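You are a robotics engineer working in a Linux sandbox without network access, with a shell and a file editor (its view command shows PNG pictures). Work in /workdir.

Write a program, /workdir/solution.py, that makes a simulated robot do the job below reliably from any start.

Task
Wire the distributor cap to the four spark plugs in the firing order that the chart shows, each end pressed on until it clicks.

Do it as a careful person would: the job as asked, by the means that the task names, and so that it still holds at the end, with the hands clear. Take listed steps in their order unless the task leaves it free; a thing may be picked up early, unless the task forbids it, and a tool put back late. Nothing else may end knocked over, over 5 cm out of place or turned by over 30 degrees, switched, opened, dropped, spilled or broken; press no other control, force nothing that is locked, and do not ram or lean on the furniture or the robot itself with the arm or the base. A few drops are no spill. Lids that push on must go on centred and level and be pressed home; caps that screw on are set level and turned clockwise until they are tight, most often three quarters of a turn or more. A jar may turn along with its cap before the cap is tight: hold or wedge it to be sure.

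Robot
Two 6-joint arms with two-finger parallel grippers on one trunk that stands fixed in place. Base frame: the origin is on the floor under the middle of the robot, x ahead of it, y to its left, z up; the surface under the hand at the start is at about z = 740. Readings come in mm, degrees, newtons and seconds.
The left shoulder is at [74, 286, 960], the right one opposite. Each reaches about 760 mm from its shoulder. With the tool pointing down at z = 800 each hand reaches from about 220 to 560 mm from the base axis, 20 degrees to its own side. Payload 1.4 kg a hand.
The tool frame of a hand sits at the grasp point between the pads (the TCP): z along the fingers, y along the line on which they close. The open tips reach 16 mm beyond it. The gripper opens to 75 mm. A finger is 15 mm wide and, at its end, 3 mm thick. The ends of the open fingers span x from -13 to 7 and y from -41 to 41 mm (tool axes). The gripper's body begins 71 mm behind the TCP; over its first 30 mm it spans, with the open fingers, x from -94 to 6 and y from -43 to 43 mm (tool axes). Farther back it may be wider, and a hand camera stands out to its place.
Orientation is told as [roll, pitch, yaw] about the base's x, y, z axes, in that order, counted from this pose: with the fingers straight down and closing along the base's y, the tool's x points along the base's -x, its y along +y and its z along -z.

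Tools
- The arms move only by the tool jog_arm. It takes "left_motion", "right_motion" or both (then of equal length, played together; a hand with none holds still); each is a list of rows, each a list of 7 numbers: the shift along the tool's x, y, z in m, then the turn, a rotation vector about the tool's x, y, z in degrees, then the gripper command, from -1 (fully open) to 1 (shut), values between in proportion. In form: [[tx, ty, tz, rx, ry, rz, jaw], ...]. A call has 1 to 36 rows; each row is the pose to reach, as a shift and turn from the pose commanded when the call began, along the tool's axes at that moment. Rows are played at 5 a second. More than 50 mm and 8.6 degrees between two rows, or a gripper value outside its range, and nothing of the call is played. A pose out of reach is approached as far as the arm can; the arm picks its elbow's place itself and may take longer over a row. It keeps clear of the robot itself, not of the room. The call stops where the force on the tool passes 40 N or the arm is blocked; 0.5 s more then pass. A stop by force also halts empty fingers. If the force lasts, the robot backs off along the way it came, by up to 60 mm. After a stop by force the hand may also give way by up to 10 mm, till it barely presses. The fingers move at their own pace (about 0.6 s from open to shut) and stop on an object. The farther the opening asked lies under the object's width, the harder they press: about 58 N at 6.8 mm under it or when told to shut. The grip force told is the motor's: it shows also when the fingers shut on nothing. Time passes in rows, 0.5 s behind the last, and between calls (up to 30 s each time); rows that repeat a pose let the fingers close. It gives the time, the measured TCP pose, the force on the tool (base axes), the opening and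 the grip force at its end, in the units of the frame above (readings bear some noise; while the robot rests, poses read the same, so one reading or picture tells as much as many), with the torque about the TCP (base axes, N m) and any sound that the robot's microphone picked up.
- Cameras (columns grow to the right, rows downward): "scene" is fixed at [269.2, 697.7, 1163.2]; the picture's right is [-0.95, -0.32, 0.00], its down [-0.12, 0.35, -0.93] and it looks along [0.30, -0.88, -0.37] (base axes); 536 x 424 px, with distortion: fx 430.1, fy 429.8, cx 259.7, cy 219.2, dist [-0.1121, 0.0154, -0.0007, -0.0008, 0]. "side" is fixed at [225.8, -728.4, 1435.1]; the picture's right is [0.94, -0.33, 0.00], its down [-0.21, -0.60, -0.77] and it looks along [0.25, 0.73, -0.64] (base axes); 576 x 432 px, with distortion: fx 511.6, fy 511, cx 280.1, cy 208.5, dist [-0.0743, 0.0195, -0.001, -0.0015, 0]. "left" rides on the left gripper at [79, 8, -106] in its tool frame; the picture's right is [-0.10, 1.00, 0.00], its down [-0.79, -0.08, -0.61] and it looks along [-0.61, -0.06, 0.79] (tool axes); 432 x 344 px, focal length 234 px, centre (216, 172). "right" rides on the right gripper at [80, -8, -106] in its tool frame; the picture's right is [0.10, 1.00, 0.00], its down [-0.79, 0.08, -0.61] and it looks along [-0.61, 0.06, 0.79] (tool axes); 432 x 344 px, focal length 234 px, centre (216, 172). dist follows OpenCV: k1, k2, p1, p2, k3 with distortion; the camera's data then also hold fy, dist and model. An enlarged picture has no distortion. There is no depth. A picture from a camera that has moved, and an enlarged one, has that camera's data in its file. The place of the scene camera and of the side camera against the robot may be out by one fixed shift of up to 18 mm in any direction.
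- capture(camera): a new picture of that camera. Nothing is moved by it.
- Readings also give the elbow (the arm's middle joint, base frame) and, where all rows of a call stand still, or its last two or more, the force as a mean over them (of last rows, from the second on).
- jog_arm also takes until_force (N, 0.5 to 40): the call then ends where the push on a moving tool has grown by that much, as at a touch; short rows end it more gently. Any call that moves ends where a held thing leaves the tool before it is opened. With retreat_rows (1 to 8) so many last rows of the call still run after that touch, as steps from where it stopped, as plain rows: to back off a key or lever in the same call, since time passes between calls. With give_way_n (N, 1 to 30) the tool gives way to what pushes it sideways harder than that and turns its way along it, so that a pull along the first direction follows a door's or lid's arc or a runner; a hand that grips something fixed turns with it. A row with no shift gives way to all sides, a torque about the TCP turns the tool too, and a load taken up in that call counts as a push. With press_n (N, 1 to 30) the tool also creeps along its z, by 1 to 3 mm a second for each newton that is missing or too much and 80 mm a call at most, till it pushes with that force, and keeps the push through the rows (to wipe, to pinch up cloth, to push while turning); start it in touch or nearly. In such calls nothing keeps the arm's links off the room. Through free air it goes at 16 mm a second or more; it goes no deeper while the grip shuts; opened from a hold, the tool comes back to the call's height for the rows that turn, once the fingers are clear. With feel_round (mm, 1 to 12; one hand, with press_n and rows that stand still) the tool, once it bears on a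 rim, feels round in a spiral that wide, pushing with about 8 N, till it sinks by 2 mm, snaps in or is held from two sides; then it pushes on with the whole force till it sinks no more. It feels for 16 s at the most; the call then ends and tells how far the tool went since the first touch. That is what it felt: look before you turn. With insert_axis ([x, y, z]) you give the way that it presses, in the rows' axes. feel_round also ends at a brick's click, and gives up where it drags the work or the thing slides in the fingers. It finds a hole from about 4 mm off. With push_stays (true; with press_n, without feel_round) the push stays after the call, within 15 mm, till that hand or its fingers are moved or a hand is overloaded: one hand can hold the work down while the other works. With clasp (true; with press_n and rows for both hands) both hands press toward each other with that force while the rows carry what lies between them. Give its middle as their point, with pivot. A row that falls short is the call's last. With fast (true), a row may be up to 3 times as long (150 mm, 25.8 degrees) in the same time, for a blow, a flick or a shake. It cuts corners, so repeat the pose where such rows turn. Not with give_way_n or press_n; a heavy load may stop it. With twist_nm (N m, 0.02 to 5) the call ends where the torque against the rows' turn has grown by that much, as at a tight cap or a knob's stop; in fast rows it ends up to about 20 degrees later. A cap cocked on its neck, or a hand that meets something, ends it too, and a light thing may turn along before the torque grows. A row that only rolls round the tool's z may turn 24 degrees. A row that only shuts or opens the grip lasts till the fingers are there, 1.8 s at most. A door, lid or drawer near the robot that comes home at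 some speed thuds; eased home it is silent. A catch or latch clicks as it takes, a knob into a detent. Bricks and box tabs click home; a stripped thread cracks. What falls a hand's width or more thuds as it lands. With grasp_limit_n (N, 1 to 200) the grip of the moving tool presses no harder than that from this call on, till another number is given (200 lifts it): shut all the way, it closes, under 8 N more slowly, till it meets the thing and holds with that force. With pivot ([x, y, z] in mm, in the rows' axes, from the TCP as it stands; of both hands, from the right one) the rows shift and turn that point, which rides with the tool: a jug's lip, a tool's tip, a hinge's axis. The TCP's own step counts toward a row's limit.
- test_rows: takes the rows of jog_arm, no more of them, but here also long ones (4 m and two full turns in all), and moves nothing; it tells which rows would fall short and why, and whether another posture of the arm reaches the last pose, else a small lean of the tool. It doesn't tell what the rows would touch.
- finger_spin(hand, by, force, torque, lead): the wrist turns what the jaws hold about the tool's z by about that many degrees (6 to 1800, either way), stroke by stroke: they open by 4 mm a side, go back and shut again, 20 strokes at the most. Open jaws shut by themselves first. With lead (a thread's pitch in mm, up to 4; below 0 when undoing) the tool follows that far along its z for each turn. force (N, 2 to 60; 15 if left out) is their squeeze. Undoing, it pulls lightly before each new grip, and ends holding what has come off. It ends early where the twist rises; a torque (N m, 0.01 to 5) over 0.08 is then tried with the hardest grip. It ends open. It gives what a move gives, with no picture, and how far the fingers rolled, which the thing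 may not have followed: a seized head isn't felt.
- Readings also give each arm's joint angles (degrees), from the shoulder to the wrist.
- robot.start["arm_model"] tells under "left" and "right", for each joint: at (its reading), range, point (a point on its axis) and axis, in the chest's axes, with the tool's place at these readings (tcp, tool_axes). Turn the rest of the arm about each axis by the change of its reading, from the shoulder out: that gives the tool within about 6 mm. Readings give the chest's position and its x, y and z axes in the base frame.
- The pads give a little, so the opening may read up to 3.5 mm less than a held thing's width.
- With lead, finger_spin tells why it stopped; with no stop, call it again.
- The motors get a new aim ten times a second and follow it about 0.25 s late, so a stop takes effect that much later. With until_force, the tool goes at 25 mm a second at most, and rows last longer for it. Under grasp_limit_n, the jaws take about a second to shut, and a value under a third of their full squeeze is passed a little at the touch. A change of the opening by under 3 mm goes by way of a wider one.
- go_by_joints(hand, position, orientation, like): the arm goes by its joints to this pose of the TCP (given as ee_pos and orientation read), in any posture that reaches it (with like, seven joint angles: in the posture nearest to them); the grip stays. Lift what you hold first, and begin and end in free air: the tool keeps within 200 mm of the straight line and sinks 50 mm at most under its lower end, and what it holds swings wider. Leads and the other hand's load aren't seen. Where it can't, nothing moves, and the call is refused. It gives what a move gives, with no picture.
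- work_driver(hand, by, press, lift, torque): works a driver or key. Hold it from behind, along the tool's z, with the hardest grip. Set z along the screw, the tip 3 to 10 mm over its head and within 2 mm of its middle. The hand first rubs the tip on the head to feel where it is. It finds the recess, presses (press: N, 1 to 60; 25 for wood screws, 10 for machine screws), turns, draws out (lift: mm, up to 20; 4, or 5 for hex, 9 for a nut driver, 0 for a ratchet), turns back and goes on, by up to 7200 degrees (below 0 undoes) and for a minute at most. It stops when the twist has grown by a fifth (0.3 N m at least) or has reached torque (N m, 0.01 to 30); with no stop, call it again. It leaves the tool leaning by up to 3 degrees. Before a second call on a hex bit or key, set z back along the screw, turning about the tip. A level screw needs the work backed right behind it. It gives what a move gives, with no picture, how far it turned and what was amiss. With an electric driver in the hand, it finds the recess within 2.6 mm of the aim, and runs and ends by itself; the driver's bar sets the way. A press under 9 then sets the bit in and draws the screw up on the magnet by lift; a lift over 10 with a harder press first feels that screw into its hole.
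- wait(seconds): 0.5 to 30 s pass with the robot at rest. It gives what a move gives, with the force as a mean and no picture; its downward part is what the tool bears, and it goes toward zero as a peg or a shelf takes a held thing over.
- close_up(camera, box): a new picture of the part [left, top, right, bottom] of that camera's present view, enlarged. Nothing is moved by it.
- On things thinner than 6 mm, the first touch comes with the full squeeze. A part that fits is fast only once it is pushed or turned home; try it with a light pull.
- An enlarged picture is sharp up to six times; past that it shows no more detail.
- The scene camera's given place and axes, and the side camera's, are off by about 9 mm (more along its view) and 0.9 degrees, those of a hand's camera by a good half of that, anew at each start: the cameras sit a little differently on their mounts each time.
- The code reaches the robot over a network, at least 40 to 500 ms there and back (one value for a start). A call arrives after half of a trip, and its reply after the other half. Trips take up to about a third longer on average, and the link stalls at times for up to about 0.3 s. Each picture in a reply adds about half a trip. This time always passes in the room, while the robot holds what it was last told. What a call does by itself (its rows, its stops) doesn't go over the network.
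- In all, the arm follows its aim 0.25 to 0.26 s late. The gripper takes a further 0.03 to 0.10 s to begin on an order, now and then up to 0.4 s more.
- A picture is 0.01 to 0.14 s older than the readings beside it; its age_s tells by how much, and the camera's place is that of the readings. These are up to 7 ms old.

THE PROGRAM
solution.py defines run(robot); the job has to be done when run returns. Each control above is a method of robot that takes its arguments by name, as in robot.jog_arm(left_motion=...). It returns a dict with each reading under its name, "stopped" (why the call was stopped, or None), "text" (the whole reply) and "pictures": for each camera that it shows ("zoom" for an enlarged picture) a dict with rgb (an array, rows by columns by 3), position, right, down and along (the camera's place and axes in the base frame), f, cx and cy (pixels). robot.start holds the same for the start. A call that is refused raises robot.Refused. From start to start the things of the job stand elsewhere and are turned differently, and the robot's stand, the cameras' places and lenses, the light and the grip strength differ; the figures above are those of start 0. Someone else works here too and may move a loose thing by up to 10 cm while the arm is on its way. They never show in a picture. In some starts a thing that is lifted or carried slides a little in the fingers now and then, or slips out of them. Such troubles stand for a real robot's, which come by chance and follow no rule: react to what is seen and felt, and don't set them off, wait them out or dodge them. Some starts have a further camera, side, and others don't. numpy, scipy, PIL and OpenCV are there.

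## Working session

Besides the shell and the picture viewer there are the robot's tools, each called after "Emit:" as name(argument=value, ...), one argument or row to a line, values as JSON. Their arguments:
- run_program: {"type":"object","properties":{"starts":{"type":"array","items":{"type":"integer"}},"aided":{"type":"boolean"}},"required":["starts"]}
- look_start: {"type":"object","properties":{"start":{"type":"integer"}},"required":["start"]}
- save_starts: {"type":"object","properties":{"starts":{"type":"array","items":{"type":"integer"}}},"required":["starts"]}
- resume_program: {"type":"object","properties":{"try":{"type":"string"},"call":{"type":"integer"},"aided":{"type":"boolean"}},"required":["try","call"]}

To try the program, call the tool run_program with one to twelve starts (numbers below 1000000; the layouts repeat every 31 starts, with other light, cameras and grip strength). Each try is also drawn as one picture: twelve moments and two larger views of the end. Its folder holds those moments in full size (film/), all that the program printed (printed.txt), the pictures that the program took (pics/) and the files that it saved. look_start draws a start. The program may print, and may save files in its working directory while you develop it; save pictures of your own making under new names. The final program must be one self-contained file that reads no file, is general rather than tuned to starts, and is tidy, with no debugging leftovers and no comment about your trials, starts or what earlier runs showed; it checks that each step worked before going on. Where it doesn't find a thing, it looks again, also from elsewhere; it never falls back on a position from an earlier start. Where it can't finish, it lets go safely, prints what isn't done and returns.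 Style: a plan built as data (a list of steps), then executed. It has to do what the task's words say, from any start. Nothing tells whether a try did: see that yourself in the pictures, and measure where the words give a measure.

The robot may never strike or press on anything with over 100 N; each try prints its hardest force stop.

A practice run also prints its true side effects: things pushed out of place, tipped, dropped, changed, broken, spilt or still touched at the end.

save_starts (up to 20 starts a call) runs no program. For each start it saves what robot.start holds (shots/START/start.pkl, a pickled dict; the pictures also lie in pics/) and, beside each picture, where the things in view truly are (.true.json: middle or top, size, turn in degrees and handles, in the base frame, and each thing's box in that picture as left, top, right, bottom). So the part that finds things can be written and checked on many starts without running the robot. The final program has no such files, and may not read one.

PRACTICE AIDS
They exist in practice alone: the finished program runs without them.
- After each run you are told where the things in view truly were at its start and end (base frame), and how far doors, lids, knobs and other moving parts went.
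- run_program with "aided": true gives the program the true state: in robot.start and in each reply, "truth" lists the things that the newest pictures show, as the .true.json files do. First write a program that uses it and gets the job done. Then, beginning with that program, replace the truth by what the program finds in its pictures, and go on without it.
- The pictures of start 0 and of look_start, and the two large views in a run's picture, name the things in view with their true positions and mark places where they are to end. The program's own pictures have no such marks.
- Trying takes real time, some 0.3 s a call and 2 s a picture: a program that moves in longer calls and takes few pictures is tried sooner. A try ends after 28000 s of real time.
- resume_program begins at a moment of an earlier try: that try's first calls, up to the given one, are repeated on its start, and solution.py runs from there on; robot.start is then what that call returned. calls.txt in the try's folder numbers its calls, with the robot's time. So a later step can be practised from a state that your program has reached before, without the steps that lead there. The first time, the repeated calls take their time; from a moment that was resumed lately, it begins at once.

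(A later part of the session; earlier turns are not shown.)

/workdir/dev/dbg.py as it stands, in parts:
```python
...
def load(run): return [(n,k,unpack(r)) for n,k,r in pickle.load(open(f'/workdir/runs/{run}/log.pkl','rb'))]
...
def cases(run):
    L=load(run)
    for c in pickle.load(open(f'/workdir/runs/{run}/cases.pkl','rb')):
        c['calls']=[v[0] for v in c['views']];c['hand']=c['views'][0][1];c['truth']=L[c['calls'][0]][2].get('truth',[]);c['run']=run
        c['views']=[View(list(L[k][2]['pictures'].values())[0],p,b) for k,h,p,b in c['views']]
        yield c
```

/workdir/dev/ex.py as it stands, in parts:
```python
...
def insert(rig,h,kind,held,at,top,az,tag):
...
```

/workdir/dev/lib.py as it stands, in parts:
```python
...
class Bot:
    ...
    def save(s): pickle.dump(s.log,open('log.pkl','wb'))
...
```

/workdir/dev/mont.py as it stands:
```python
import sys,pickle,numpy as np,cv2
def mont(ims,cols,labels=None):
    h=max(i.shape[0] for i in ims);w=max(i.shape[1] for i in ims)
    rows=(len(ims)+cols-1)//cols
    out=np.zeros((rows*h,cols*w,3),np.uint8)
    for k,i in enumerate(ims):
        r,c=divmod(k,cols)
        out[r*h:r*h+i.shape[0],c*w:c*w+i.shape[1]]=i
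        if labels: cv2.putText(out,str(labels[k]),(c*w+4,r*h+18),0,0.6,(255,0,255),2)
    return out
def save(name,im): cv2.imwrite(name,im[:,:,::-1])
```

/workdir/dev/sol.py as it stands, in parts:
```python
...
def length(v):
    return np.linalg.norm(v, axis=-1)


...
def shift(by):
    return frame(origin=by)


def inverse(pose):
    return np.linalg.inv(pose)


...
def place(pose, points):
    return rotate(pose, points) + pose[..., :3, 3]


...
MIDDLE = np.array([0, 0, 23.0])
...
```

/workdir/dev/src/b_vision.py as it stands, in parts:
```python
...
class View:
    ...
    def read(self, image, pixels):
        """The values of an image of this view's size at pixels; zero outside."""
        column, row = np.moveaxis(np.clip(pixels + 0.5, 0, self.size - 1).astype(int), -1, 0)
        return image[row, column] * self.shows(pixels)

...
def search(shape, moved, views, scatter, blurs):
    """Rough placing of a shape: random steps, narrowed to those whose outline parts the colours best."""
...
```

Emit:
run_program(
  starts=[0,21,1,2,3,5,7,8,12,14,19,24],
  aided=true,
)

```text
start 0: the program ran to its end; ended at 293 s after 251 calls; force stops 0; side effects: none; picture: runs/017_start0/film.png
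truly, at the start (base frame, mm): ignition lead middle [409.0, 230.0, 745.0]; black lead end middle [307.0, 215.0, 748.0], turned -68.0 degrees; orange lead end middle [325.0, 170.0, 749.0], turned -68.0 degrees; ignition lead middle [391.0, 90.0, 745.0]; black lead end middle [289.0, 99.0, 748.0], turned -83.0 degrees; orange lead end middle [295.0, 51.0, 749.0], turned -83.0 degrees; ignition lead middle [431.0, -266.0, 745.0]; black lead end middle [348.0, -205.0, 748.0], turned -113.0 degrees; orange lead end middle [330.0, -249.0, 749.0], turned -113.0 degrees; ignition lead middle [594.0, -353.0, 745.0]; black lead end middle [491.0, -350.0, 748.0], turned -78.0 degrees; orange lead end middle [502.0, -397.0, 749.0], turned -78.0 degrees
truly, at the end (base frame, mm): ignition lead middle [484.0, -107.0, 939.0]; black lead end middle [574.0, -43.0, 883.0], turned -167.0 degrees; orange lead end middle [417.0, -143.0, 824.0], turned -139.0 degrees; ignition lead middle [469.0, -14.0, 934.0]; black lead end middle [528.0, -87.0, 883.0], turned -18.0 degrees; orange lead end middle [418.0, 13.0, 824.0], turned 26.0 degrees; ignition lead middle [461.0, -79.0, 943.0]; black lead end middle [529.0, -42.0, 883.0], turned -68.0 degrees; orange lead end middle [417.0, -91.0, 824.0], turned -68.0 degrees; ignition lead middle [488.0, -58.0, 940.0]; black lead end middle [575.0, -88.0, 883.0], turned -2.0 degrees; orange lead end middle [419.0, -40.0, 824.0], turned 22.0 degrees

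start 21: the program ran to its end; ended at 216 s after 159 calls; force stops 0; side effects: ig lead b is still touched; picture: runs/017_start21/film.png
truly, at the start (base frame, mm): ignition lead middle [349.0, 42.0, 748.0]; black lead end middle [259.0, 81.0, 749.0], turned -108.0 degrees; orange lead end middle [244.0, 35.0, 749.0], turned -108.0 degrees; ignition lead middle [452.0, 24.0, 745.0]; black lead end middle [354.0, 57.0, 749.0], turned -95.0 degrees; orange lead end middle [351.0, 9.0, 749.0], turned -95.0 degrees; ignition lead middle [541.0, -366.0, 745.0]; black lead end middle [443.0, -335.0, 748.0], turned -94.0 degrees; orange lead end middle [440.0, -382.0, 749.0], turned -95.0 degrees; ignition lead middle [402.0, -403.0, 745.0]; black lead end middle [298.0, -382.0, 748.0], turned -68.0 degrees; orange lead end middle [317.0, -426.0, 749.0], turned -67.0 degrees
truly, at the end (base frame, mm): ignition lead middle [420.0, -127.0, 941.0]; black lead end middle [479.0, -188.0, 883.0], turned -161.0 degrees; orange lead end middle [368.0, -87.0, 824.0], turned -115.0 degrees; ignition lead middle [452.0, 24.0, 745.0]; black lead end middle [354.0, 55.0, 748.0], turned -93.0 degrees; orange lead end middle [350.0, 4.0, 749.0], turned -93.0 degrees; ignition lead middle [542.0, -366.0, 745.0]; black lead end middle [443.0, -335.0, 748.0], turned -94.0 degrees; orange lead end middle [441.0, -378.0, 749.0], turned -98.0 degrees; ignition lead middle [372.0, -63.0, 1060.0]; black lead end middle [338.0, -69.0, 955.0], turned -51.0 degrees; orange lead end middle [307.0, -102.0, 1017.0], turned -43.0 degrees
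share [1]: the right hand does not hold the black end
press [1, 'black']: the black end did not click
share [1]: the right hand does not hold the black end
share [3]: the hanging black end was not seen
share [3]: the hanging black end was not seen

start 1: the program ran to its end; ended at 194 s after 189 calls; force stops 0; side effects: ig lead a is still touched; ig lead b is still touched; ig lead is still touched; picture: runs/017_start1/film.png
truly, at the start (base frame, mm): ignition lead middle [536.0, 225.0, 745.0]; black lead end middle [433.0, 232.0, 748.0], turned -80.0 degrees; orange lead end middle [442.0, 185.0, 749.0], turned -80.0 degrees; ignition lead middle [353.0, 98.0, 745.0]; black lead end middle [251.0, 87.0, 748.0], turned -73.0 degrees; orange lead end middle [266.0, 41.0, 749.0], turned -73.0 degrees; ignition lead middle [369.0, -231.0, 745.0]; black lead end middle [270.0, -201.0, 748.0], turned -93.0 degrees; orange lead end middle [268.0, -249.0, 749.0], turned -93.0 degrees; ignition lead middle [428.0, -385.0, 745.0]; black lead end middle [357.0, -310.0, 748.0], turned -123.0 degrees; orange lead end middle [331.0, -351.0, 749.0], turned -123.0 degrees
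truly, at the end (base frame, mm): ignition lead middle [536.0, 225.0, 745.0]; black lead end middle [433.0, 232.0, 748.0], turned -80.0 degrees; orange lead end middle [442.0, 185.0, 749.0], turned -80.0 degrees; ignition lead middle [411.0, -35.0, 942.0]; black lead end middle [479.0, -88.0, 883.0], turned -167.0 degrees; orange lead end middle [367.0, 13.0, 824.0], turned -115.0 degrees; ignition lead middle [423.0, -69.0, 952.0]; black lead end middle [479.0, -42.0, 883.0], turned -71.0 degrees; orange lead end middle [357.0, -97.0, 836.0], turned -70.0 degrees; ignition lead middle [428.0, -385.0, 745.0]; black lead end middle [357.0, -310.0, 748.0], turned -123.0 degrees; orange lead end middle [331.0, -351.0, 749.0], turned -123.0 degrees; firing order chart middle [740.0, -56.0, 873.0], turned -95.0 degrees
share [1]: the right hand does not hold the black end
share [1]: the right hand does not hold the black end
share [1]: the right hand does not hold the black end
press [3, 'orange']: the orange end did not click
press [3, 'orange']: the orange end did not click

start 2: the program ran to its end; ended at 104 s after 88 calls; force stops 0; side effects: ig lead a is still touched; picture: runs/017_start2/film.png
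truly, at the start (base frame, mm): ignition lead middle [539.0, 211.0, 745.0]; black lead end middle [437.0, 223.0, 748.0], turned -83.0 degrees; orange lead end middle [443.0, 175.0, 749.0], turned -83.0 degrees; ignition lead middle [531.0, 113.0, 745.0]; black lead end middle [430.0, 136.0, 748.0], turned -89.0 degrees; orange lead end middle [432.0, 88.0, 749.0], turned -89.0 degrees; ignition lead middle [407.0, -212.0, 747.0]; black lead end middle [316.0, -157.0, 748.0], turned -95.0 degrees; orange lead end middle [313.0, -204.0, 749.0], turned -95.0 degrees; ignition lead middle [413.0, -305.0, 745.0]; black lead end middle [310.0, -317.0, 748.0], turned -70.0 degrees; orange lead end middle [327.0, -362.0, 749.0], turned -70.0 degrees
truly, at the end (base frame, mm): ignition lead middle [539.0, 211.0, 745.0]; black lead end middle [437.0, 223.0, 748.0], turned -83.0 degrees; orange lead end middle [443.0, 175.0, 749.0], turned -83.0 degrees; ignition lead middle [342.0, 18.0, 1094.0]; black lead end middle [351.0, -43.0, 1021.0], turned -165.0 degrees; orange lead end middle [331.0, -4.0, 992.0], turned -171.0 degrees; ignition lead middle [407.0, -212.0, 747.0]; black lead end middle [316.0, -157.0, 748.0], turned -95.0 degrees; orange lead end middle [313.0, -204.0, 749.0], turned -95.0 degrees; ignition lead middle [413.0, -305.0, 745.0]; black lead end middle [310.0, -317.0, 748.0], turned -70.0 degrees; orange lead end middle [327.0, -362.0, 749.0], turned -70.0 degrees
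share [1]: the hanging orange end was not seen
share [1]: the hanging orange end was not seen
share [1]: the hanging orange end was not seen
share [1]: the hanging orange end was not seen
share [1]: the orange end is not seen well from close by

start 3: the program ran to its end; ended at 120 s after 121 calls; force stops 0; side effects: ig lead a is still touched; ig lead b is still touched; ig lead is still touched; picture: runs/017_start3/film.png
truly, at the start (base frame, mm): ignition lead middle [323.0, 126.0, 745.0]; black lead end middle [249.0, 198.0, 748.0], turned -120.0 degrees; orange lead end middle [225.0, 156.0, 749.0], turned -121.0 degrees; ignition lead middle [506.0, 170.0, 745.0]; black lead end middle [404.0, 165.0, 748.0], turned -73.0 degrees; orange lead end middle [418.0, 119.0, 749.0], turned -73.0 degrees; ignition lead middle [320.0, -278.0, 745.0]; black lead end middle [227.0, -231.0, 748.0], turned -103.0 degrees; orange lead end middle [217.0, -278.0, 749.0], turned -103.0 degrees; ignition lead middle [328.0, -371.0, 745.0]; black lead end middle [230.0, -339.0, 748.0], turned -94.0 degrees; orange lead end middle [227.0, -387.0, 749.0], turned -95.0 degrees
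truly, at the end (base frame, mm): ignition lead middle [366.0, -41.0, 952.0]; black lead end middle [429.0, -88.0, 883.0], turned -159.0 degrees; orange lead end middle [316.0, 14.0, 840.0], turned -114.0 degrees; ignition lead middle [506.0, 170.0, 745.0]; black lead end middle [404.0, 165.0, 748.0], turned -73.0 degrees; orange lead end middle [418.0, 119.0, 749.0], turned -73.0 degrees; ignition lead middle [320.0, -278.0, 745.0]; black lead end middle [227.0, -231.0, 748.0], turned -103.0 degrees; orange lead end middle [217.0, -278.0, 749.0], turned -103.0 degrees; ignition lead middle [328.0, -371.0, 745.0]; black lead end middle [230.0, -339.0, 748.0], turned -94.0 degrees; orange lead end middle [227.0, -387.0, 749.0], turned -95.0 degrees; firing order chart middle [724.0, -57.0, 873.0], turned -88.0 degrees
share [1]: the right hand does not hold the black end
press [1, 'orange']: the orange end did not click
press [1, 'orange']: the orange end did not click
press [1, 'orange']: the orange end did not click
press [1, 'orange']: the orange end did not click

start 5: the program ran to its end; ended at 314 s after 266 calls; force stops 1, the hardest at 40 N; side effects: none; picture: runs/017_start5/film.png
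truly, at the start (base frame, mm): ignition lead middle [345.0, 96.0, 745.0]; black lead end middle [250.0, 137.0, 748.0], turned -100.0 degrees; orange lead end middle [242.0, 90.0, 749.0], turned -100.0 degrees; ignition lead middle [479.0, 12.0, 745.0]; black lead end middle [380.0, 40.0, 748.0], turned -92.0 degrees; orange lead end middle [379.0, -8.0, 749.0], turned -92.0 degrees; ignition lead middle [355.0, -304.0, 751.0]; black lead end middle [266.0, -248.0, 749.0], turned -102.0 degrees; orange lead end middle [257.0, -295.0, 749.0], turned -102.0 degrees; ignition lead middle [390.0, -497.0, 745.0]; black lead end middle [325.0, -416.0, 748.0], turned -128.0 degrees; orange lead end middle [296.0, -454.0, 749.0], turned -128.0 degrees
truly, at the end (base frame, mm): ignition lead middle [404.0, -154.0, 925.0]; black lead end middle [478.0, -188.0, 883.0], turned -159.0 degrees; orange lead end middle [369.0, -88.0, 824.0], turned -115.0 degrees; ignition lead middle [439.0, -210.0, 938.0]; black lead end middle [524.0, -143.0, 883.0], turned -173.0 degrees; orange lead end middle [369.0, -243.0, 824.0], turned -118.0 degrees; ignition lead middle [414.0, -192.0, 938.0]; black lead end middle [478.0, -142.0, 883.0], turned -17.0 degrees; orange lead end middle [368.0, -191.0, 824.0], turned -45.0 degrees; ignition lead middle [434.0, -154.0, 940.0]; black lead end middle [524.0, -188.0, 883.0], turned -10.0 degrees; orange lead end middle [368.0, -139.0, 824.0], turned 26.0 degrees
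pick_up [4]: stopped in row 11 (right hand): the force on the tool passed its limit at 40 N (the readings are from after the stop); the commanded pose is now the measured one
pick_up [2]: stopped in row 4 (right hand): the arm was blocked; the commanded pose is now the measured one
pick_up [2]: stopped in row 4 (right hand): the arm was blocked; the commanded pose is now the measured one

start 7: the program ran to its end; ended at 231 s after 230 calls; force stops 0; side effects: ig lead a is still touched; ig lead b is still touched; picture: runs/017_start7/film.png
truly, at the start (base frame, mm): ignition lead middle [333.0, 204.0, 745.0]; black lead end middle [237.0, 243.0, 748.0], turned -99.0 degrees; orange lead end middle [230.0, 196.0, 749.0], turned -99.0 degrees; ignition lead middle [433.0, 100.0, 745.0]; black lead end middle [342.0, 137.0, 748.0], turned -104.0 degrees; orange lead end middle [333.0, 119.0, 749.0], turned -117.0 degrees; ignition lead middle [437.0, -304.0, 751.0]; black lead end middle [404.0, -201.0, 755.0], turned -146.0 degrees; orange lead end middle [332.0, -267.0, 749.0], turned -124.0 degrees; ignition lead middle [428.0, -321.0, 747.0]; black lead end middle [326.0, -308.0, 753.0], turned -82.0 degrees; orange lead end middle [334.0, -370.0, 749.0], turned -76.0 degrees
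truly, at the end (base frame, mm): ignition lead middle [373.0, -47.0, 977.0]; black lead end middle [429.0, -88.0, 890.0], turned -167.0 degrees; orange lead end middle [320.0, 7.0, 879.0], turned -116.0 degrees; ignition lead middle [433.0, 100.0, 745.0]; black lead end middle [342.0, 137.0, 748.0], turned -104.0 degrees; orange lead end middle [333.0, 119.0, 749.0], turned -117.0 degrees; ignition lead middle [437.0, -304.0, 751.0]; black lead end middle [404.0, -201.0, 755.0], turned -146.0 degrees; orange lead end middle [332.0, -267.0, 749.0], turned -124.0 degrees; ignition lead middle [428.0, -321.0, 747.0]; black lead end middle [326.0, -308.0, 753.0], turned -82.0 degrees; orange lead end middle [334.0, -370.0, 749.0], turned -76.0 degrees; firing order chart middle [709.0, -39.0, 873.0], turned -94.0 degrees
enter [1, 'orange']: the orange end did not find its post
enter [1, 'orange']: the orange end did not find its post
enter [1, 'orange']: the orange end did not find its post
enter [1, 'orange']: the orange end did not find its post
enter [1, 'orange']: the orange end did not find its post

start 8: the program ran to its end; ended at 155 s after 115 calls; force stops 0; side effects: ig lead b is still touched; picture: runs/017_start8/film.png
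truly, at the start (base frame, mm): ignition lead middle [480.0, 133.0, 745.0]; black lead end middle [384.0, 169.0, 748.0], turned -97.0 degrees; orange lead end middle [378.0, 121.0, 749.0], turned -97.0 degrees; ignition lead middle [420.0, -35.0, 751.0]; black lead end middle [322.0, -15.0, 749.0], turned -94.0 degrees; orange lead end middle [319.0, -63.0, 749.0], turned -93.0 degrees; ignition lead middle [562.0, -389.0, 745.0]; black lead end middle [473.0, -337.0, 748.0], turned -107.0 degrees; orange lead end middle [460.0, -382.0, 749.0], turned -107.0 degrees; ignition lead middle [439.0, -331.0, 753.0]; black lead end middle [342.0, -358.0, 749.0], turned -62.0 degrees; orange lead end middle [364.0, -400.0, 749.0], turned -62.0 degrees
truly, at the end (base frame, mm): ignition lead middle [480.0, 133.0, 745.0]; black lead end middle [384.0, 169.0, 748.0], turned -97.0 degrees; orange lead end middle [378.0, 121.0, 749.0], turned -97.0 degrees; ignition lead middle [449.0, -75.0, 770.0]; black lead end middle [373.0, -15.0, 749.0], turned -128.0 degrees; orange lead end middle [350.0, -53.0, 757.0], turned -137.0 degrees; ignition lead middle [405.0, -16.0, 1066.0]; black lead end middle [374.0, -31.0, 958.0], turned -64.0 degrees; orange lead end middle [357.0, -94.0, 1021.0], turned -50.0 degrees; ignition lead middle [464.0, -126.0, 936.0]; black lead end middle [528.0, -188.0, 883.0], turned -24.0 degrees; orange lead end middle [418.0, -87.0, 824.0], turned 22.0 degrees
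pick_up [1]: the right hand does not hold the black end
share [3]: the hanging black end was not seen
share [3]: the hanging black end was not seen
share [3]: the hanging black end was not seen
share [3]: the hanging black end was not seen

start 12: the program ran to its end; ended at 144 s after 126 calls; force stops 0; side effects: ig lead a is still touched; ig lead is still touched; picture: runs/017_start12/film.png
truly, at the start (base frame, mm): ignition lead middle [430.0, 209.0, 745.0]; black lead end middle [328.0, 222.0, 748.0], turned -84.0 degrees; orange lead end middle [333.0, 175.0, 749.0], turned -84.0 degrees; ignition lead middle [416.0, 107.0, 745.0]; black lead end middle [316.0, 95.0, 748.0], turned -70.0 degrees; orange lead end middle [323.0, 69.0, 749.0], turned -80.0 degrees; ignition lead middle [395.0, -168.0, 775.0]; black lead end middle [307.0, -130.0, 749.0], turned -67.0 degrees; orange lead end middle [325.0, -174.0, 749.0], turned -68.0 degrees; ignition lead middle [576.0, -367.0, 745.0]; black lead end middle [476.0, -341.0, 748.0], turned -91.0 degrees; orange lead end middle [476.0, -388.0, 749.0], turned -91.0 degrees
truly, at the end (base frame, mm): ignition lead middle [430.0, 209.0, 745.0]; black lead end middle [328.0, 222.0, 748.0], turned -84.0 degrees; orange lead end middle [333.0, 175.0, 749.0], turned -84.0 degrees; ignition lead middle [461.0, -36.0, 942.0]; black lead end middle [529.0, -88.0, 883.0], turned -163.0 degrees; orange lead end middle [418.0, 12.0, 824.0], turned -115.0 degrees; ignition lead middle [323.0, 126.0, 1047.0]; black lead end middle [359.0, 190.0, 1023.0], turned -132.0 degrees; orange lead end middle [345.0, 167.0, 965.0], turned -133.0 degrees; ignition lead middle [576.0, -367.0,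 745.0]; black lead end middle [476.0, -341.0, 748.0], turned -91.0 degrees; orange lead end middle [476.0, -388.0, 749.0], turned -91.0 degrees
share [1]: the right hand does not hold the black end
share [1]: the black end is not seen well from close by
share [3]: the orange end is not seen well from close by
share [3]: the orange end is not seen well from close by
share [3]: the orange end is not seen well from close by

start 14: the program ran to its end; ended at 200 s after 159 calls; force stops 0; side effects: ig lead a is still touched; ig lead b is still touched; ig lead is still touched; picture: runs/017_start14/film.png
truly, at the start (base frame, mm): ignition lead middle [371.0, 102.0, 745.0]; black lead end middle [269.0, 114.0, 748.0], turned -83.0 degrees; orange lead end middle [274.0, 66.0, 749.0], turned -83.0 degrees; ignition lead middle [456.0, 101.0, 747.0]; black lead end middle [365.0, 154.0, 748.0], turned -106.0 degrees; orange lead end middle [352.0, 94.0, 750.0], turned -100.0 degrees; ignition lead middle [444.0, -266.0, 745.0]; black lead end middle [351.0, -221.0, 748.0], turned -102.0 degrees; orange lead end middle [341.0, -268.0, 749.0], turned -103.0 degrees; ignition lead middle [559.0, -305.0, 745.0]; black lead end middle [461.0, -335.0, 748.0], turned -59.0 degrees; orange lead end middle [486.0, -376.0, 749.0], turned -60.0 degrees
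truly, at the end (base frame, mm): ignition lead middle [409.0, -37.0, 942.0]; black lead end middle [479.0, -88.0, 883.0], turned -164.0 degrees; orange lead end middle [368.0, 13.0, 824.0], turned -118.0 degrees; ignition lead middle [476.0, 121.0, 745.0]; black lead end middle [377.0, 149.0, 749.0], turned -92.0 degrees; orange lead end middle [376.0, 108.0, 749.0], turned -96.0 degrees; ignition lead middle [425.0, -78.0, 951.0]; black lead end middle [479.0, -42.0, 883.0], turned -54.0 degrees; orange lead end middle [360.0, -101.0, 836.0], turned -71.0 degrees; ignition lead middle [559.0, -305.0, 745.0]; black lead end middle [461.0, -335.0, 748.0], turned -59.0 degrees; orange lead end middle [486.0, -376.0, 749.0], turned -60.0 degrees; firing order chart middle [757.0, -96.0, 873.0], turned -85.0 degrees
press [3, 'orange']: the orange end did not click
enter [3, 'orange']: the board was not recognised from close by
press [3, 'orange']: the orange end did not click
press [3, 'orange']: the orange end did not click
press [3, 'orange']: the orange end did not click

start 19: the program ran to its end; ended at 320 s after 279 calls; force stops 0; side effects: none; picture: runs/017_start19/film.png
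truly, at the start (base frame, mm): ignition lead middle [562.0, 240.0, 748.0]; black lead end middle [460.0, 247.0, 749.0], turned -80.0 degrees; orange lead end middle [466.0, 204.0, 749.0], turned -83.0 degrees; ignition lead middle [583.0, 198.0, 747.0]; black lead end middle [499.0, 142.0, 749.0], turned -44.0 degrees; orange lead end middle [516.0, 124.0, 749.0], turned -55.0 degrees; ignition lead middle [398.0, -229.0, 745.0]; black lead end middle [313.0, -171.0, 748.0], turned -110.0 degrees; orange lead end middle [296.0, -216.0, 749.0], turned -111.0 degrees; ignition lead middle [406.0, -351.0, 745.0]; black lead end middle [310.0, -314.0, 748.0], turned -98.0 degrees; orange lead end middle [304.0, -361.0, 749.0], turned -98.0 degrees
truly, at the end (base frame, mm): ignition lead middle [484.0, -64.0, 944.0]; black lead end middle [574.0, -88.0, 884.0], turned -149.0 degrees; orange lead end middle [418.0, -39.0, 824.0], turned -150.0 degrees; ignition lead middle [487.0, -101.0, 940.0]; black lead end middle [574.0, -42.0, 883.0], turned -165.0 degrees; orange lead end middle [418.0, -142.0, 824.0], turned -148.0 degrees; ignition lead middle [464.0, -22.0, 937.0]; black lead end middle [528.0, -88.0, 883.0], turned -21.0 degrees; orange lead end middle [419.0, 12.0, 824.0], turned 26.0 degrees; ignition lead middle [463.0, -81.0, 944.0]; black lead end middle [529.0, -42.0, 883.0], turned -75.0 degrees; orange lead end middle [417.0, -91.0, 824.0], turned -72.0 degrees

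start 24: the program ran to its end; ended at 112 s after 106 calls; force stops 0; side effects: ig lead a is still touched; ig lead is still touched; picture: runs/017_start24/film.png
truly, at the start (base frame, mm): ignition lead middle [424.0, 272.0, 745.0]; black lead end middle [328.0, 233.0, 748.0], turned -54.0 degrees; orange lead end middle [357.0, 194.0, 749.0], turned -54.0 degrees; ignition lead middle [413.0, 55.0, 770.0]; black lead end middle [329.0, 101.0, 750.0], turned -108.0 degrees; orange lead end middle [317.0, 49.0, 749.0], turned -109.0 degrees; ignition lead middle [428.0, -313.0, 745.0]; black lead end middle [348.0, -248.0, 748.0], turned -115.0 degrees; orange lead end middle [327.0, -291.0, 749.0], turned -116.0 degrees; ignition lead middle [596.0, -286.0, 745.0]; black lead end middle [495.0, -308.0, 750.0], turned -63.0 degrees; orange lead end middle [518.0, -354.0, 749.0], turned -63.0 degrees
truly, at the end (base frame, mm): ignition lead middle [424.0, 272.0, 745.0]; black lead end middle [328.0, 233.0, 748.0], turned -54.0 degrees; orange lead end middle [357.0, 194.0, 749.0], turned -54.0 degrees; ignition lead middle [429.0, -44.0, 1072.0]; black lead end middle [358.0, -30.0, 1023.0], turned -49.0 degrees; orange lead end middle [402.0, -50.0, 967.0], turned -60.0 degrees; ignition lead middle [428.0, -313.0, 745.0]; black lead end middle [348.0, -248.0, 748.0], turned -115.0 degrees; orange lead end middle [327.0, -291.0, 749.0], turned -116.0 degrees; ignition lead middle [596.0, -286.0, 745.0]; black lead end middle [495.0, -308.0, 750.0], turned -63.0 degrees; orange lead end middle [518.0, -354.0, 749.0], turned -63.0 degrees
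share [1]: the left hand does not hold the orange end
share [1]: the left hand does not hold the orange end
share [1]: the left hand does not hold the orange end
share [1]: the left hand does not hold the orange end
share [1]: the left hand does not hold the orange end
```

```bash
cd /workdir; cat > dev/st.py <<'E'
import sys,re,glob
# st.py RUNGLOB step-regex line-regex [only-trouble]
for f in sorted(glob.glob(f'/workdir/runs/{sys.argv[1]}/notes.txt')):
    blocks=re.split(r'\n(?=\[\d+\] ==)',open(f).read());out=[]
    for b in blocks:
        L=b.split('\n')
        if not re.search(sys.argv[2],L[0]) or len(L)<2:continue
        if len(sys.argv)>4 and ('TROUBLE' in b)!=(sys.argv[4]=='1'):continue
        out+=[re.sub(r' +',' ',l).replace('[ ','[').replace('. ',' ').replace('.]',']').replace('.0,',',').replace('.0]',']')[:170] for l in L if l==L[0] or re.search(sys.argv[3],l)]
    if out:print('#####',f.split('/')[-2]);print('\n'.join(out))
E
python3 dev/st.py '017_start[13]' share 'expect|tri|closely|shut|width|!!' 1;  python3 dev/st.py '017_start24' share 'expect|tri|closely|shut|width|!!' 1 | head -16
```

```text
##### 017_start1
[34] == share (1,) t 36.1
[35] expect [353.5 139.7 956.1] [0.18, -0.33, 0.93] true [('b', [353, 132, 956], 21), ('o', [297, 175, 1018], 40)]
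[37] tri [353.4 140.1 957.1] [0.19, -0.28, 0.94] tilt 20 miss 7.6
[40] locate look_closely 0.95 step [-1.7 -2 -0.9 -0.9 1.4 0 ] at [350.6 140.4 956.7] axis [0.21, -0.29, 0.93]
[43] locate look_closely 0.95 step [-0.4 -0.6 0.8 0.8 0.3 0 ] at [350.1 140.1 957.6] axis [0.2, -0.3, 0.93]
[45] shut right black middle in tool [-0.6 -0.8 -1.1]
[46] width 0.0 slant 64
[48] == share (1,) t 50.7
[49] expect [353.7 139.1 956.4] [0.17, -0.33, 0.93] true [('b', [334, 125, 953], 23), ('o', [298, 175, 1018], 40)]
[51] tri [342.1 140.2 954.4] [0.26, -0.28, 0.92] tilt 22 miss 10.4
[54] locate look_closely 0.97 step [2.6 2.9 5.2 0.5 -1.2 0 ] at [347.2 138.9 958.2] axis [0.24, -0.27, 0.93]
[57] locate look_closely 0.94 step [-1.6 -1.8 -0.7 0.4 -0.1 0 ] at [344.7 138.9 958.1] axis [0.23, -0.28, 0.93]
[60] shut right black middle in tool [2.1 -0.6 -2.1]
[61] width 0.0 slant 65
[63] == share (1,) t 63.5
[64] expect [353.5 138.4 955.6] [0.17, -0.33, 0.93] true [('b', [356, 127, 954], 18), ('o', [298, 175, 1017], 39)]
[66] tri [355.4 133.4 954 ] [0.17, -0.24, 0.96] tilt 17 miss 3.4
[69] locate look_closely 0.99 step [-10 -1.1 -0.2 -0.9 3.5 0 ] at [348.8 140.5 956.8] axis [0.21, -0.28, 0.94]
[72] locate look_closely 0.94 step [-0.4 -1.7 0 0.1 0.3 0 ] at [347.2 139.8 956.9] axis [0.22, -0.28, 0.93]
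[75] shut right black middle in tool [-0.5 -1.1 -1.4]
[76] width 0.0 slant 64
##### 017_start3
[35] == share (1,) t 39.7
[36] expect [328.3 142.9 959.2] [0.2, -0.31, 0.93] true [('b', [320, 147, 964], 21), ('o', [262, 184, 1027], 39)]
[38] tri [330.7 140.1 963.1] [0.21, -0.27, 0.94] tilt 20 miss 14.5
[41] locate look_closely 0.94 step [-2.6 -1.2 -0.7 -1.1 1.2 -0 ] at [328.1 141.3 963.4] axis [0.24, -0.28, 0.93]
[44] locate look_closely 0.88 step [0.1 -1 0.2 0.7 0.2 -0 ] at [327.4 140.6 963.5] axis [0.23, -0.29, 0.93]
[47] shut right black middle in tool [-0.3 -1 -1.6]
[48] width 0.0 slant 64
##### 017_start24
[33] == share (1,) t 39.5
[34] expect [431.9 1.4 953.7] [0.29, 0.23, 0.93] true [('b', [348, -11, 1027], 44), ('o', [382, -10, 998], 31)]
[36] tri [400.6 -20.1 992.7] [0.46, 0.29, 0.84] tilt 33 miss 12.5
[39] locate look_closely 0.73 step [-2 0.2 1.9 -0.7 -1.3 0 ] at [399.9 -20.2 995.4] axis [0.44, 0.29, 0.85]
[42] locate look_closely 0.71 step [-0.1 -0.5 0.1 -0.9 0.2 0 ] at [400.2 -20.7 995.6] axis [0.44, 0.3, 0.85]
[45] shut left orange middle in tool [-2.3 -3 -1.6]
[46] width 0.0 slant 64
[48] == share (1,) t 55.9
[49] expect [434.8 4.8 959.7] [0.28, 0.23, 0.93] true [('b', [352, -8, 1030], 43), ('o', [388, -12, 1002], 30)]
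[51] tri [403.4 -17.4 1001.6] [0.41, 0.24, 0.88] tilt 28 miss 7.1
[54] locate look_closely 0.84 step [0.1 0.4 -2.6 0.2 2 0 ] at [402.2 -17.7 999.3] axis [0.44, 0.25, 0.86]
[57] locate look_closely 0.77 step [-0.7 -0.7 -0 -1.3 0.4 0 ] at [402 -18.6 999.6] axis [0.44, 0.27, 0.86]
[60] shut left orange middle in tool [-3.3 -1.7 -0.8]
[61] width 0.0 slant 64
[63] == share (1,) t 70.3
```

```bash
cd /workdir; python3 - <<'E'
import sys;sys.path.insert(0,'/workdir/dev')
from dbg import *
for run,ks in (('017_start1',range(41,47)),('017_start3',range(42,49)),('017_start24',range(40,47))):
  L=load(run)
  for k in ks:
    n,kw,r=L[k]
    if n=='jog_arm':
        h=[a for a in kw if 'motion' in a][0][:-7]
        print(run[-3:],k,len(kw[h+'_motion']),r.get('time'),r[h+'_ee_pos'],r[h+'_orientation'],r[h+'_force'],[(t['name'][:1],t['centre']) for t in r.get('truth',[]) if t['centre'][2]>900])
  print([t for t in L[ks[0]][2]['truth'] if t['name'].startswith('ign') and t['centre'][2]>900])
ims=[list(load(r)[k][2]['pictures'].values())[0]['rgb'] for r,k in (('017_start1',37),('017_start1',42),('017_start24',35),('017_start24',41))]
ims+=[cv2.imread(f)[:,:,::-1] for f in ('runs/017_start1/film/03_47s.png',) if __import__('os').path.exists(f)]
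save('view/a.png',mont(ims,4))
E
ls runs/017_start1/film runs/017_start24/film
```

```text
rt1 41 4 44.6 [335.4, 98.0, 958.1] [41.8, -59.2, 11.5] [-1.3, -0.5, 0.8] [('i', [349.0, 99.0, 1063.0]), ('b', [348.0, 133.0, 957.0]), ('o', [297.0, 175.0, 1018.0])]
rt1 44 4 46.2 [356.1, 128.5, 952.3] [44.8, -59.9, 8.4] [-1.4, -2.8, 1.3] [('i', [369.0, 127.0, 1062.0]), ('b', [348.0, 146.0, 953.0]), ('o', [297.0, 176.0, 1018.0])]
rt1 45 2 47.1 [357.0, 128.8, 949.0] [44.6, -59.8, 8.3] [-2.0, -1.6, 0.5] [('i', [373.0, 129.0, 1055.0]), ('b', [349.0, 153.0, 947.0]), ('o', [297.0, 176.0, 1018.0])]
rt1 46 2 48.5 [357.4, 128.6, 948.1] [44.2, -59.9, 8.6] [0.6, -0.9, 1.1] [('i', [351.0, 100.0, 1069.0]), ('b', [370.0, 139.0, 966.0]), ('o', [297.0, 176.0, 1018.0])]
[{'name': 'ignition lead', 'centre': [349.0, 99.0, 1063.0], 'corners': [[385.0, 69.0, 1092.0], [300.0, 162.0, 1035.0], [300.0, 162.0, 1035.0], [362.0, 55.0, 1117.0]], 'top_z': 1117.0}]
rt3 42 4 48.0 [295.2, 120.3, 981.4] [45.4, -62.3, 14.5] [-0.2, -2.5, -2.2] [('i', [321.0, 116.0, 1073.0]), ('b', [318.0, 149.0, 965.0]), ('o', [262.0, 184.0, 1027.0])]
rt3 45 4 49.9 [313.8, 152.0, 975.3] [48.3, -62.9, 11.1] [0.3, -1.7, 2.1] [('i', [340.0, 152.0, 1067.0]), ('b', [315.0, 166.0, 954.0]), ('o', [261.0, 185.0, 1027.0])]
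rt3 46 2 50.9 [314.7, 153.3, 971.4] [48.3, -62.9, 11.1] [-1.2, -1.9, 0.6] [('i', [342.0, 155.0, 1060.0]), ('b', [313.0, 174.0, 948.0]), ('o', [260.0, 186.0, 1027.0])]
rt3 47 2 51.9 [313.9, 153.6, 971.2] [48.2, -63.0, 11.6] [-1.4, -2.4, 1.2] [('i', [341.0, 154.0, 1062.0]), ('b', [314.0, 175.0, 950.0]), ('o', [260.0, 187.0, 1026.0])]
rt3 48 2 53.3 [311.9, 153.6, 966.1] [46.5, -62.1, 13.6] [-0.9, -1.1, 0.0] [('i', [324.0, 121.0, 1072.0]), ('b', [330.0, 169.0, 969.0]), ('o', [261.0, 186.0, 1027.0])]
[{'name': 'ignition lead', 'centre': [321.0, 116.0, 1073.0], 'corners': [[360.0, 92.0, 1103.0], [267.0, 172.0, 1044.0], [267.0, 172.0, 1044.0], [338.0, 74.0, 1127.0]], 'top_z': 1127.0}]
t24 40 4 48.3 [390.0, 31.2, 998.1] [-69.2, -50.3, -13.9] [-0.1, 0.5, 0.2] [('i', [390.0, 6.0, 1100.0]), ('b', [348.0, -11.0, 1026.0]), ('o', [384.0, -10.0, 998.0])]
t24 43 4 50.2 [400.5, -2.2, 984.4] [-69.0, -50.7, -12.5] [-1.9, 3.2, 1.3] [('i', [403.0, -33.0, 1087.0]), ('b', [350.0, -23.0, 1022.0]), ('o', [389.0, -33.0, 980.0])]
t24 44 2 51.2 [399.0, -6.0, 982.9] [-68.4, -50.4, -12.9] [-0.3, 5.3, 0.0] [('i', [404.0, -40.0, 1086.0]), ('b', [349.0, -26.0, 1021.0]), ('o', [392.0, -47.0, 977.0])]
t24 45 2 52.2 [398.3, -7.8, 982.5] [-68.2, -50.5, -13.0] [2.4, 4.1, 0.7] [('i', [404.0, -40.0, 1085.0]), ('b', [349.0, -27.0, 1020.0]), ('o', [392.0, -48.0, 977.0])]
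t24 46 2 53.7 [390.5, -15.1, 982.7] [-68.5, -50.4, -14.3] [0.3, 0.2, 0.6] [('i', [396.0, -2.0, 1097.0]), ('b', [351.0, -18.0, 1025.0]), ('o', [394.0, -23.0, 994.0])]
[{'name': 'ignition lead', 'centre': [390.0, 6.0, 1100.0], 'corners': [[407.0, -7.0, 1055.0], [374.0, 40.0, 1121.0], [357.0, 1.0, 1042.0], [408.0, -23.0, 1129.0]], 'top_z': 1164.0}]
runs/017_start1/film:
00_0s.png
01_12s.png
02_25s.png
03_43s.png
04_60s.png
05_76s.png
06_91s.png
07_109s.png
08_131s.png
09_156s.png
10_174s.png
11_194s.png

runs/017_start24/film:
00_0s.png
01_5s.png
02_20s.png
03_25s.png
04_36s.png
05_50s.png
06_61s.png
07_73s.png
08_85s.png
09_90s.png
10_103s.png
11_112s.png
```

View /workdir/view/a.png

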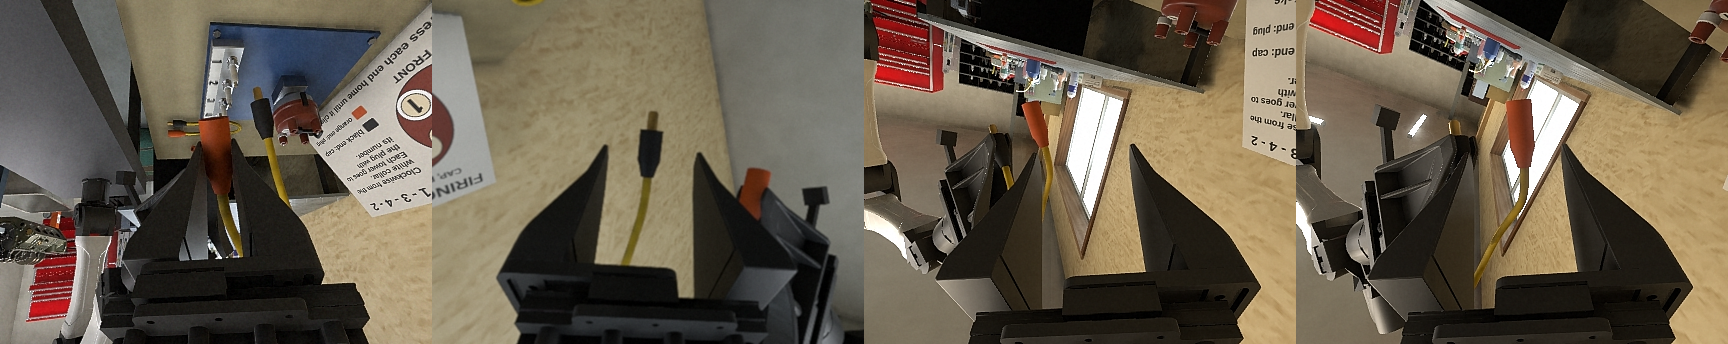

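```bash
cd /workdir; python3 - <<'E'
import sys;sys.path.insert(0,'/workdir/dev')
from dbg import *
import glob
for f in sorted(glob.glob('runs/017*/cases.pkl')):
  run=f.split('/')[1];L=load(run);C=[c for c in pickle.load(open(f,'rb')) if c['who']=='look_closely' and c['found'][2,3]>850]
  for c in C[1::2][:3]:
    k=c['views'][0][0];h=c['views'][0][1];tr=L[k][2]['truth'];m=place(c['found'],MIDDLE)
    e=min([t for t in tr if t['name'].startswith(c['kind'])],key=lambda t:length(m-t['centre']));off=m-e['centre']
    ld=max([t for t in tr if t['name'].startswith('ign')],key=lambda t:t['top_z'])
    T=c['tool']@shift(place(inverse(c['tool']),m)*[0,0,1]);w=None
    for n,kw,r in L[k+2:k+7]:
        if n=='jog_arm' and kw.get(h+'_motion',[[0]*7])[-1][6]==1:w=r[h+'_width'];break
    l2=[t for t in L[k+2][2].get('truth',[]) if t['name'].startswith('ign') and t['top_z']>1000]
    l2=max(l2,key=lambda t:t['top_z']) if l2 else ld
    pts=place(inverse(T),np.array(ld['corners']+[ld['centre']])+off).round()
    print(run[9:],k,h[0],c['kind'][0],'w',w,'pushed',round(length(np.subtract(l2['centre'],ld['centre']))),[p.astype(int).tolist() for p in pts if p[0]<-90])
E
python3 - <<'E'
import cv2,numpy as np
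a=cv2.imread('/workdir/runs/017_start24/film/05_50s.png');print(a.shape)
b=cv2.imread('/workdir/runs/017_start1/film/04_60s.png')
cv2.imwrite('/workdir/view/a.png',np.hstack([a,b]))
E
```

```text
0 42 l o w 16.3 pushed 1 [[-136, 8, -75], [-144, -8, -102], [-93, -24, -61]]
0 93 l b w 15.4 pushed 0 [[-175, 20, -58], [-142, 13, -72], [-115, -4, -28]]
0 143 r o w 16.8 pushed 0 [[-172, -14, -55], [-142, -19, -70], [-114, 10, -28]]
1 42 r b w 0.0 pushed 34 [[-135, -19, -79], [-145, -2, -110], [-95, 15, -63]]
1 56 r b w 0.0 pushed 33 [[-134, -15, -80], [-142, 4, -112], [-94, 19, -62]]
1 71 r b w 0.0 pushed 44 [[-135, -17, -79], [-144, -2, -111], [-95, 17, -65]]
12 40 r b w 0.0 pushed 54 [[-131, -9, -80], [-140, 6, -114]]
12 59 r b w 15.4 pushed 0 [[-136, -16, -74], [-148, 1, -105], [-95, 16, -61]]
12 110 r o w None pushed 0 [[-102, 40, -24]]
14 44 r b w 15.5 pushed 1 [[-134, -12, -78], [-145, 4, -109], [-94, 20, -63]]
14 97 l b w 15.5 pushed 0 [[-172, 24, -68], [-140, 11, -79], [-115, 4, -31]]
19 45 l o w 16.4 pushed 1 [[-141, 15, -69], [-151, -1, -95], [-97, -20, -58]]
19 100 l b w 15.6 pushed 0 [[-179, 14, -60], [-144, 11, -74], [-119, -8, -30]]
19 161 r o w 16.6 pushed 0 [[-164, -21, -56], [-134, -21, -69], [-109, 3, -24]]
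2 42 r b w 15.4 pushed 0 [[-132, -11, -79], [-141, 4, -111], [-91, 21, -65]]
21 42 r b w 0.0 pushed 41 [[-129, -20, -44], [-152, -6, -86], [-96, 14, -51]]
21 57 r b w 15.1 pushed 35 [[-129, -21, -44], [-156, -12, -80], [-96, 13, -51]]
21 92 r b w 0.0 pushed 45 [[-129, -21, -45], [-154, -14, -80], [-95, 13, -53]]
24 41 l o w 0.0 pushed 43 [[-91, -59, -74], [-125, -41, -13]]
24 56 l o w 0.0 pushed 48 [[-122, -40, -13]]
24 71 l o w 0.0 pushed 50 [[-124, -43, -16]]
3 43 r b w 0.0 pushed 41 [[-138, -15, -75], [-147, -1, -109], [-95, 17, -63]]
3 58 r b w 15.4 pushed 4 [[-134, -10, -73], [-144, 5, -106], [-91, 20, -61]]
5 40 r b w 15.3 pushed 3 [[-133, -15, -79], [-142, 0, -111], [-92, 17, -65]]
5 101 l b w 15.4 pushed 0 [[-149, 62, -47], [-161, 36, -71], [-108, 25, -30]]
5 158 r o w 16.7 pushed 0 [[-173, -9, -55], [-144, -14, -68], [-117, 15, -27]]
7 43 r b w 15.8 pushed 0 [[-143, -12, -66], [-157, 9, -94], [-103, 22, -50]]
8 57 l o w 16.8 pushed 0 [[-138, -5, -51], [-153, -21, -80], [-95, -33, -56]]
(400, 640, 3)
```

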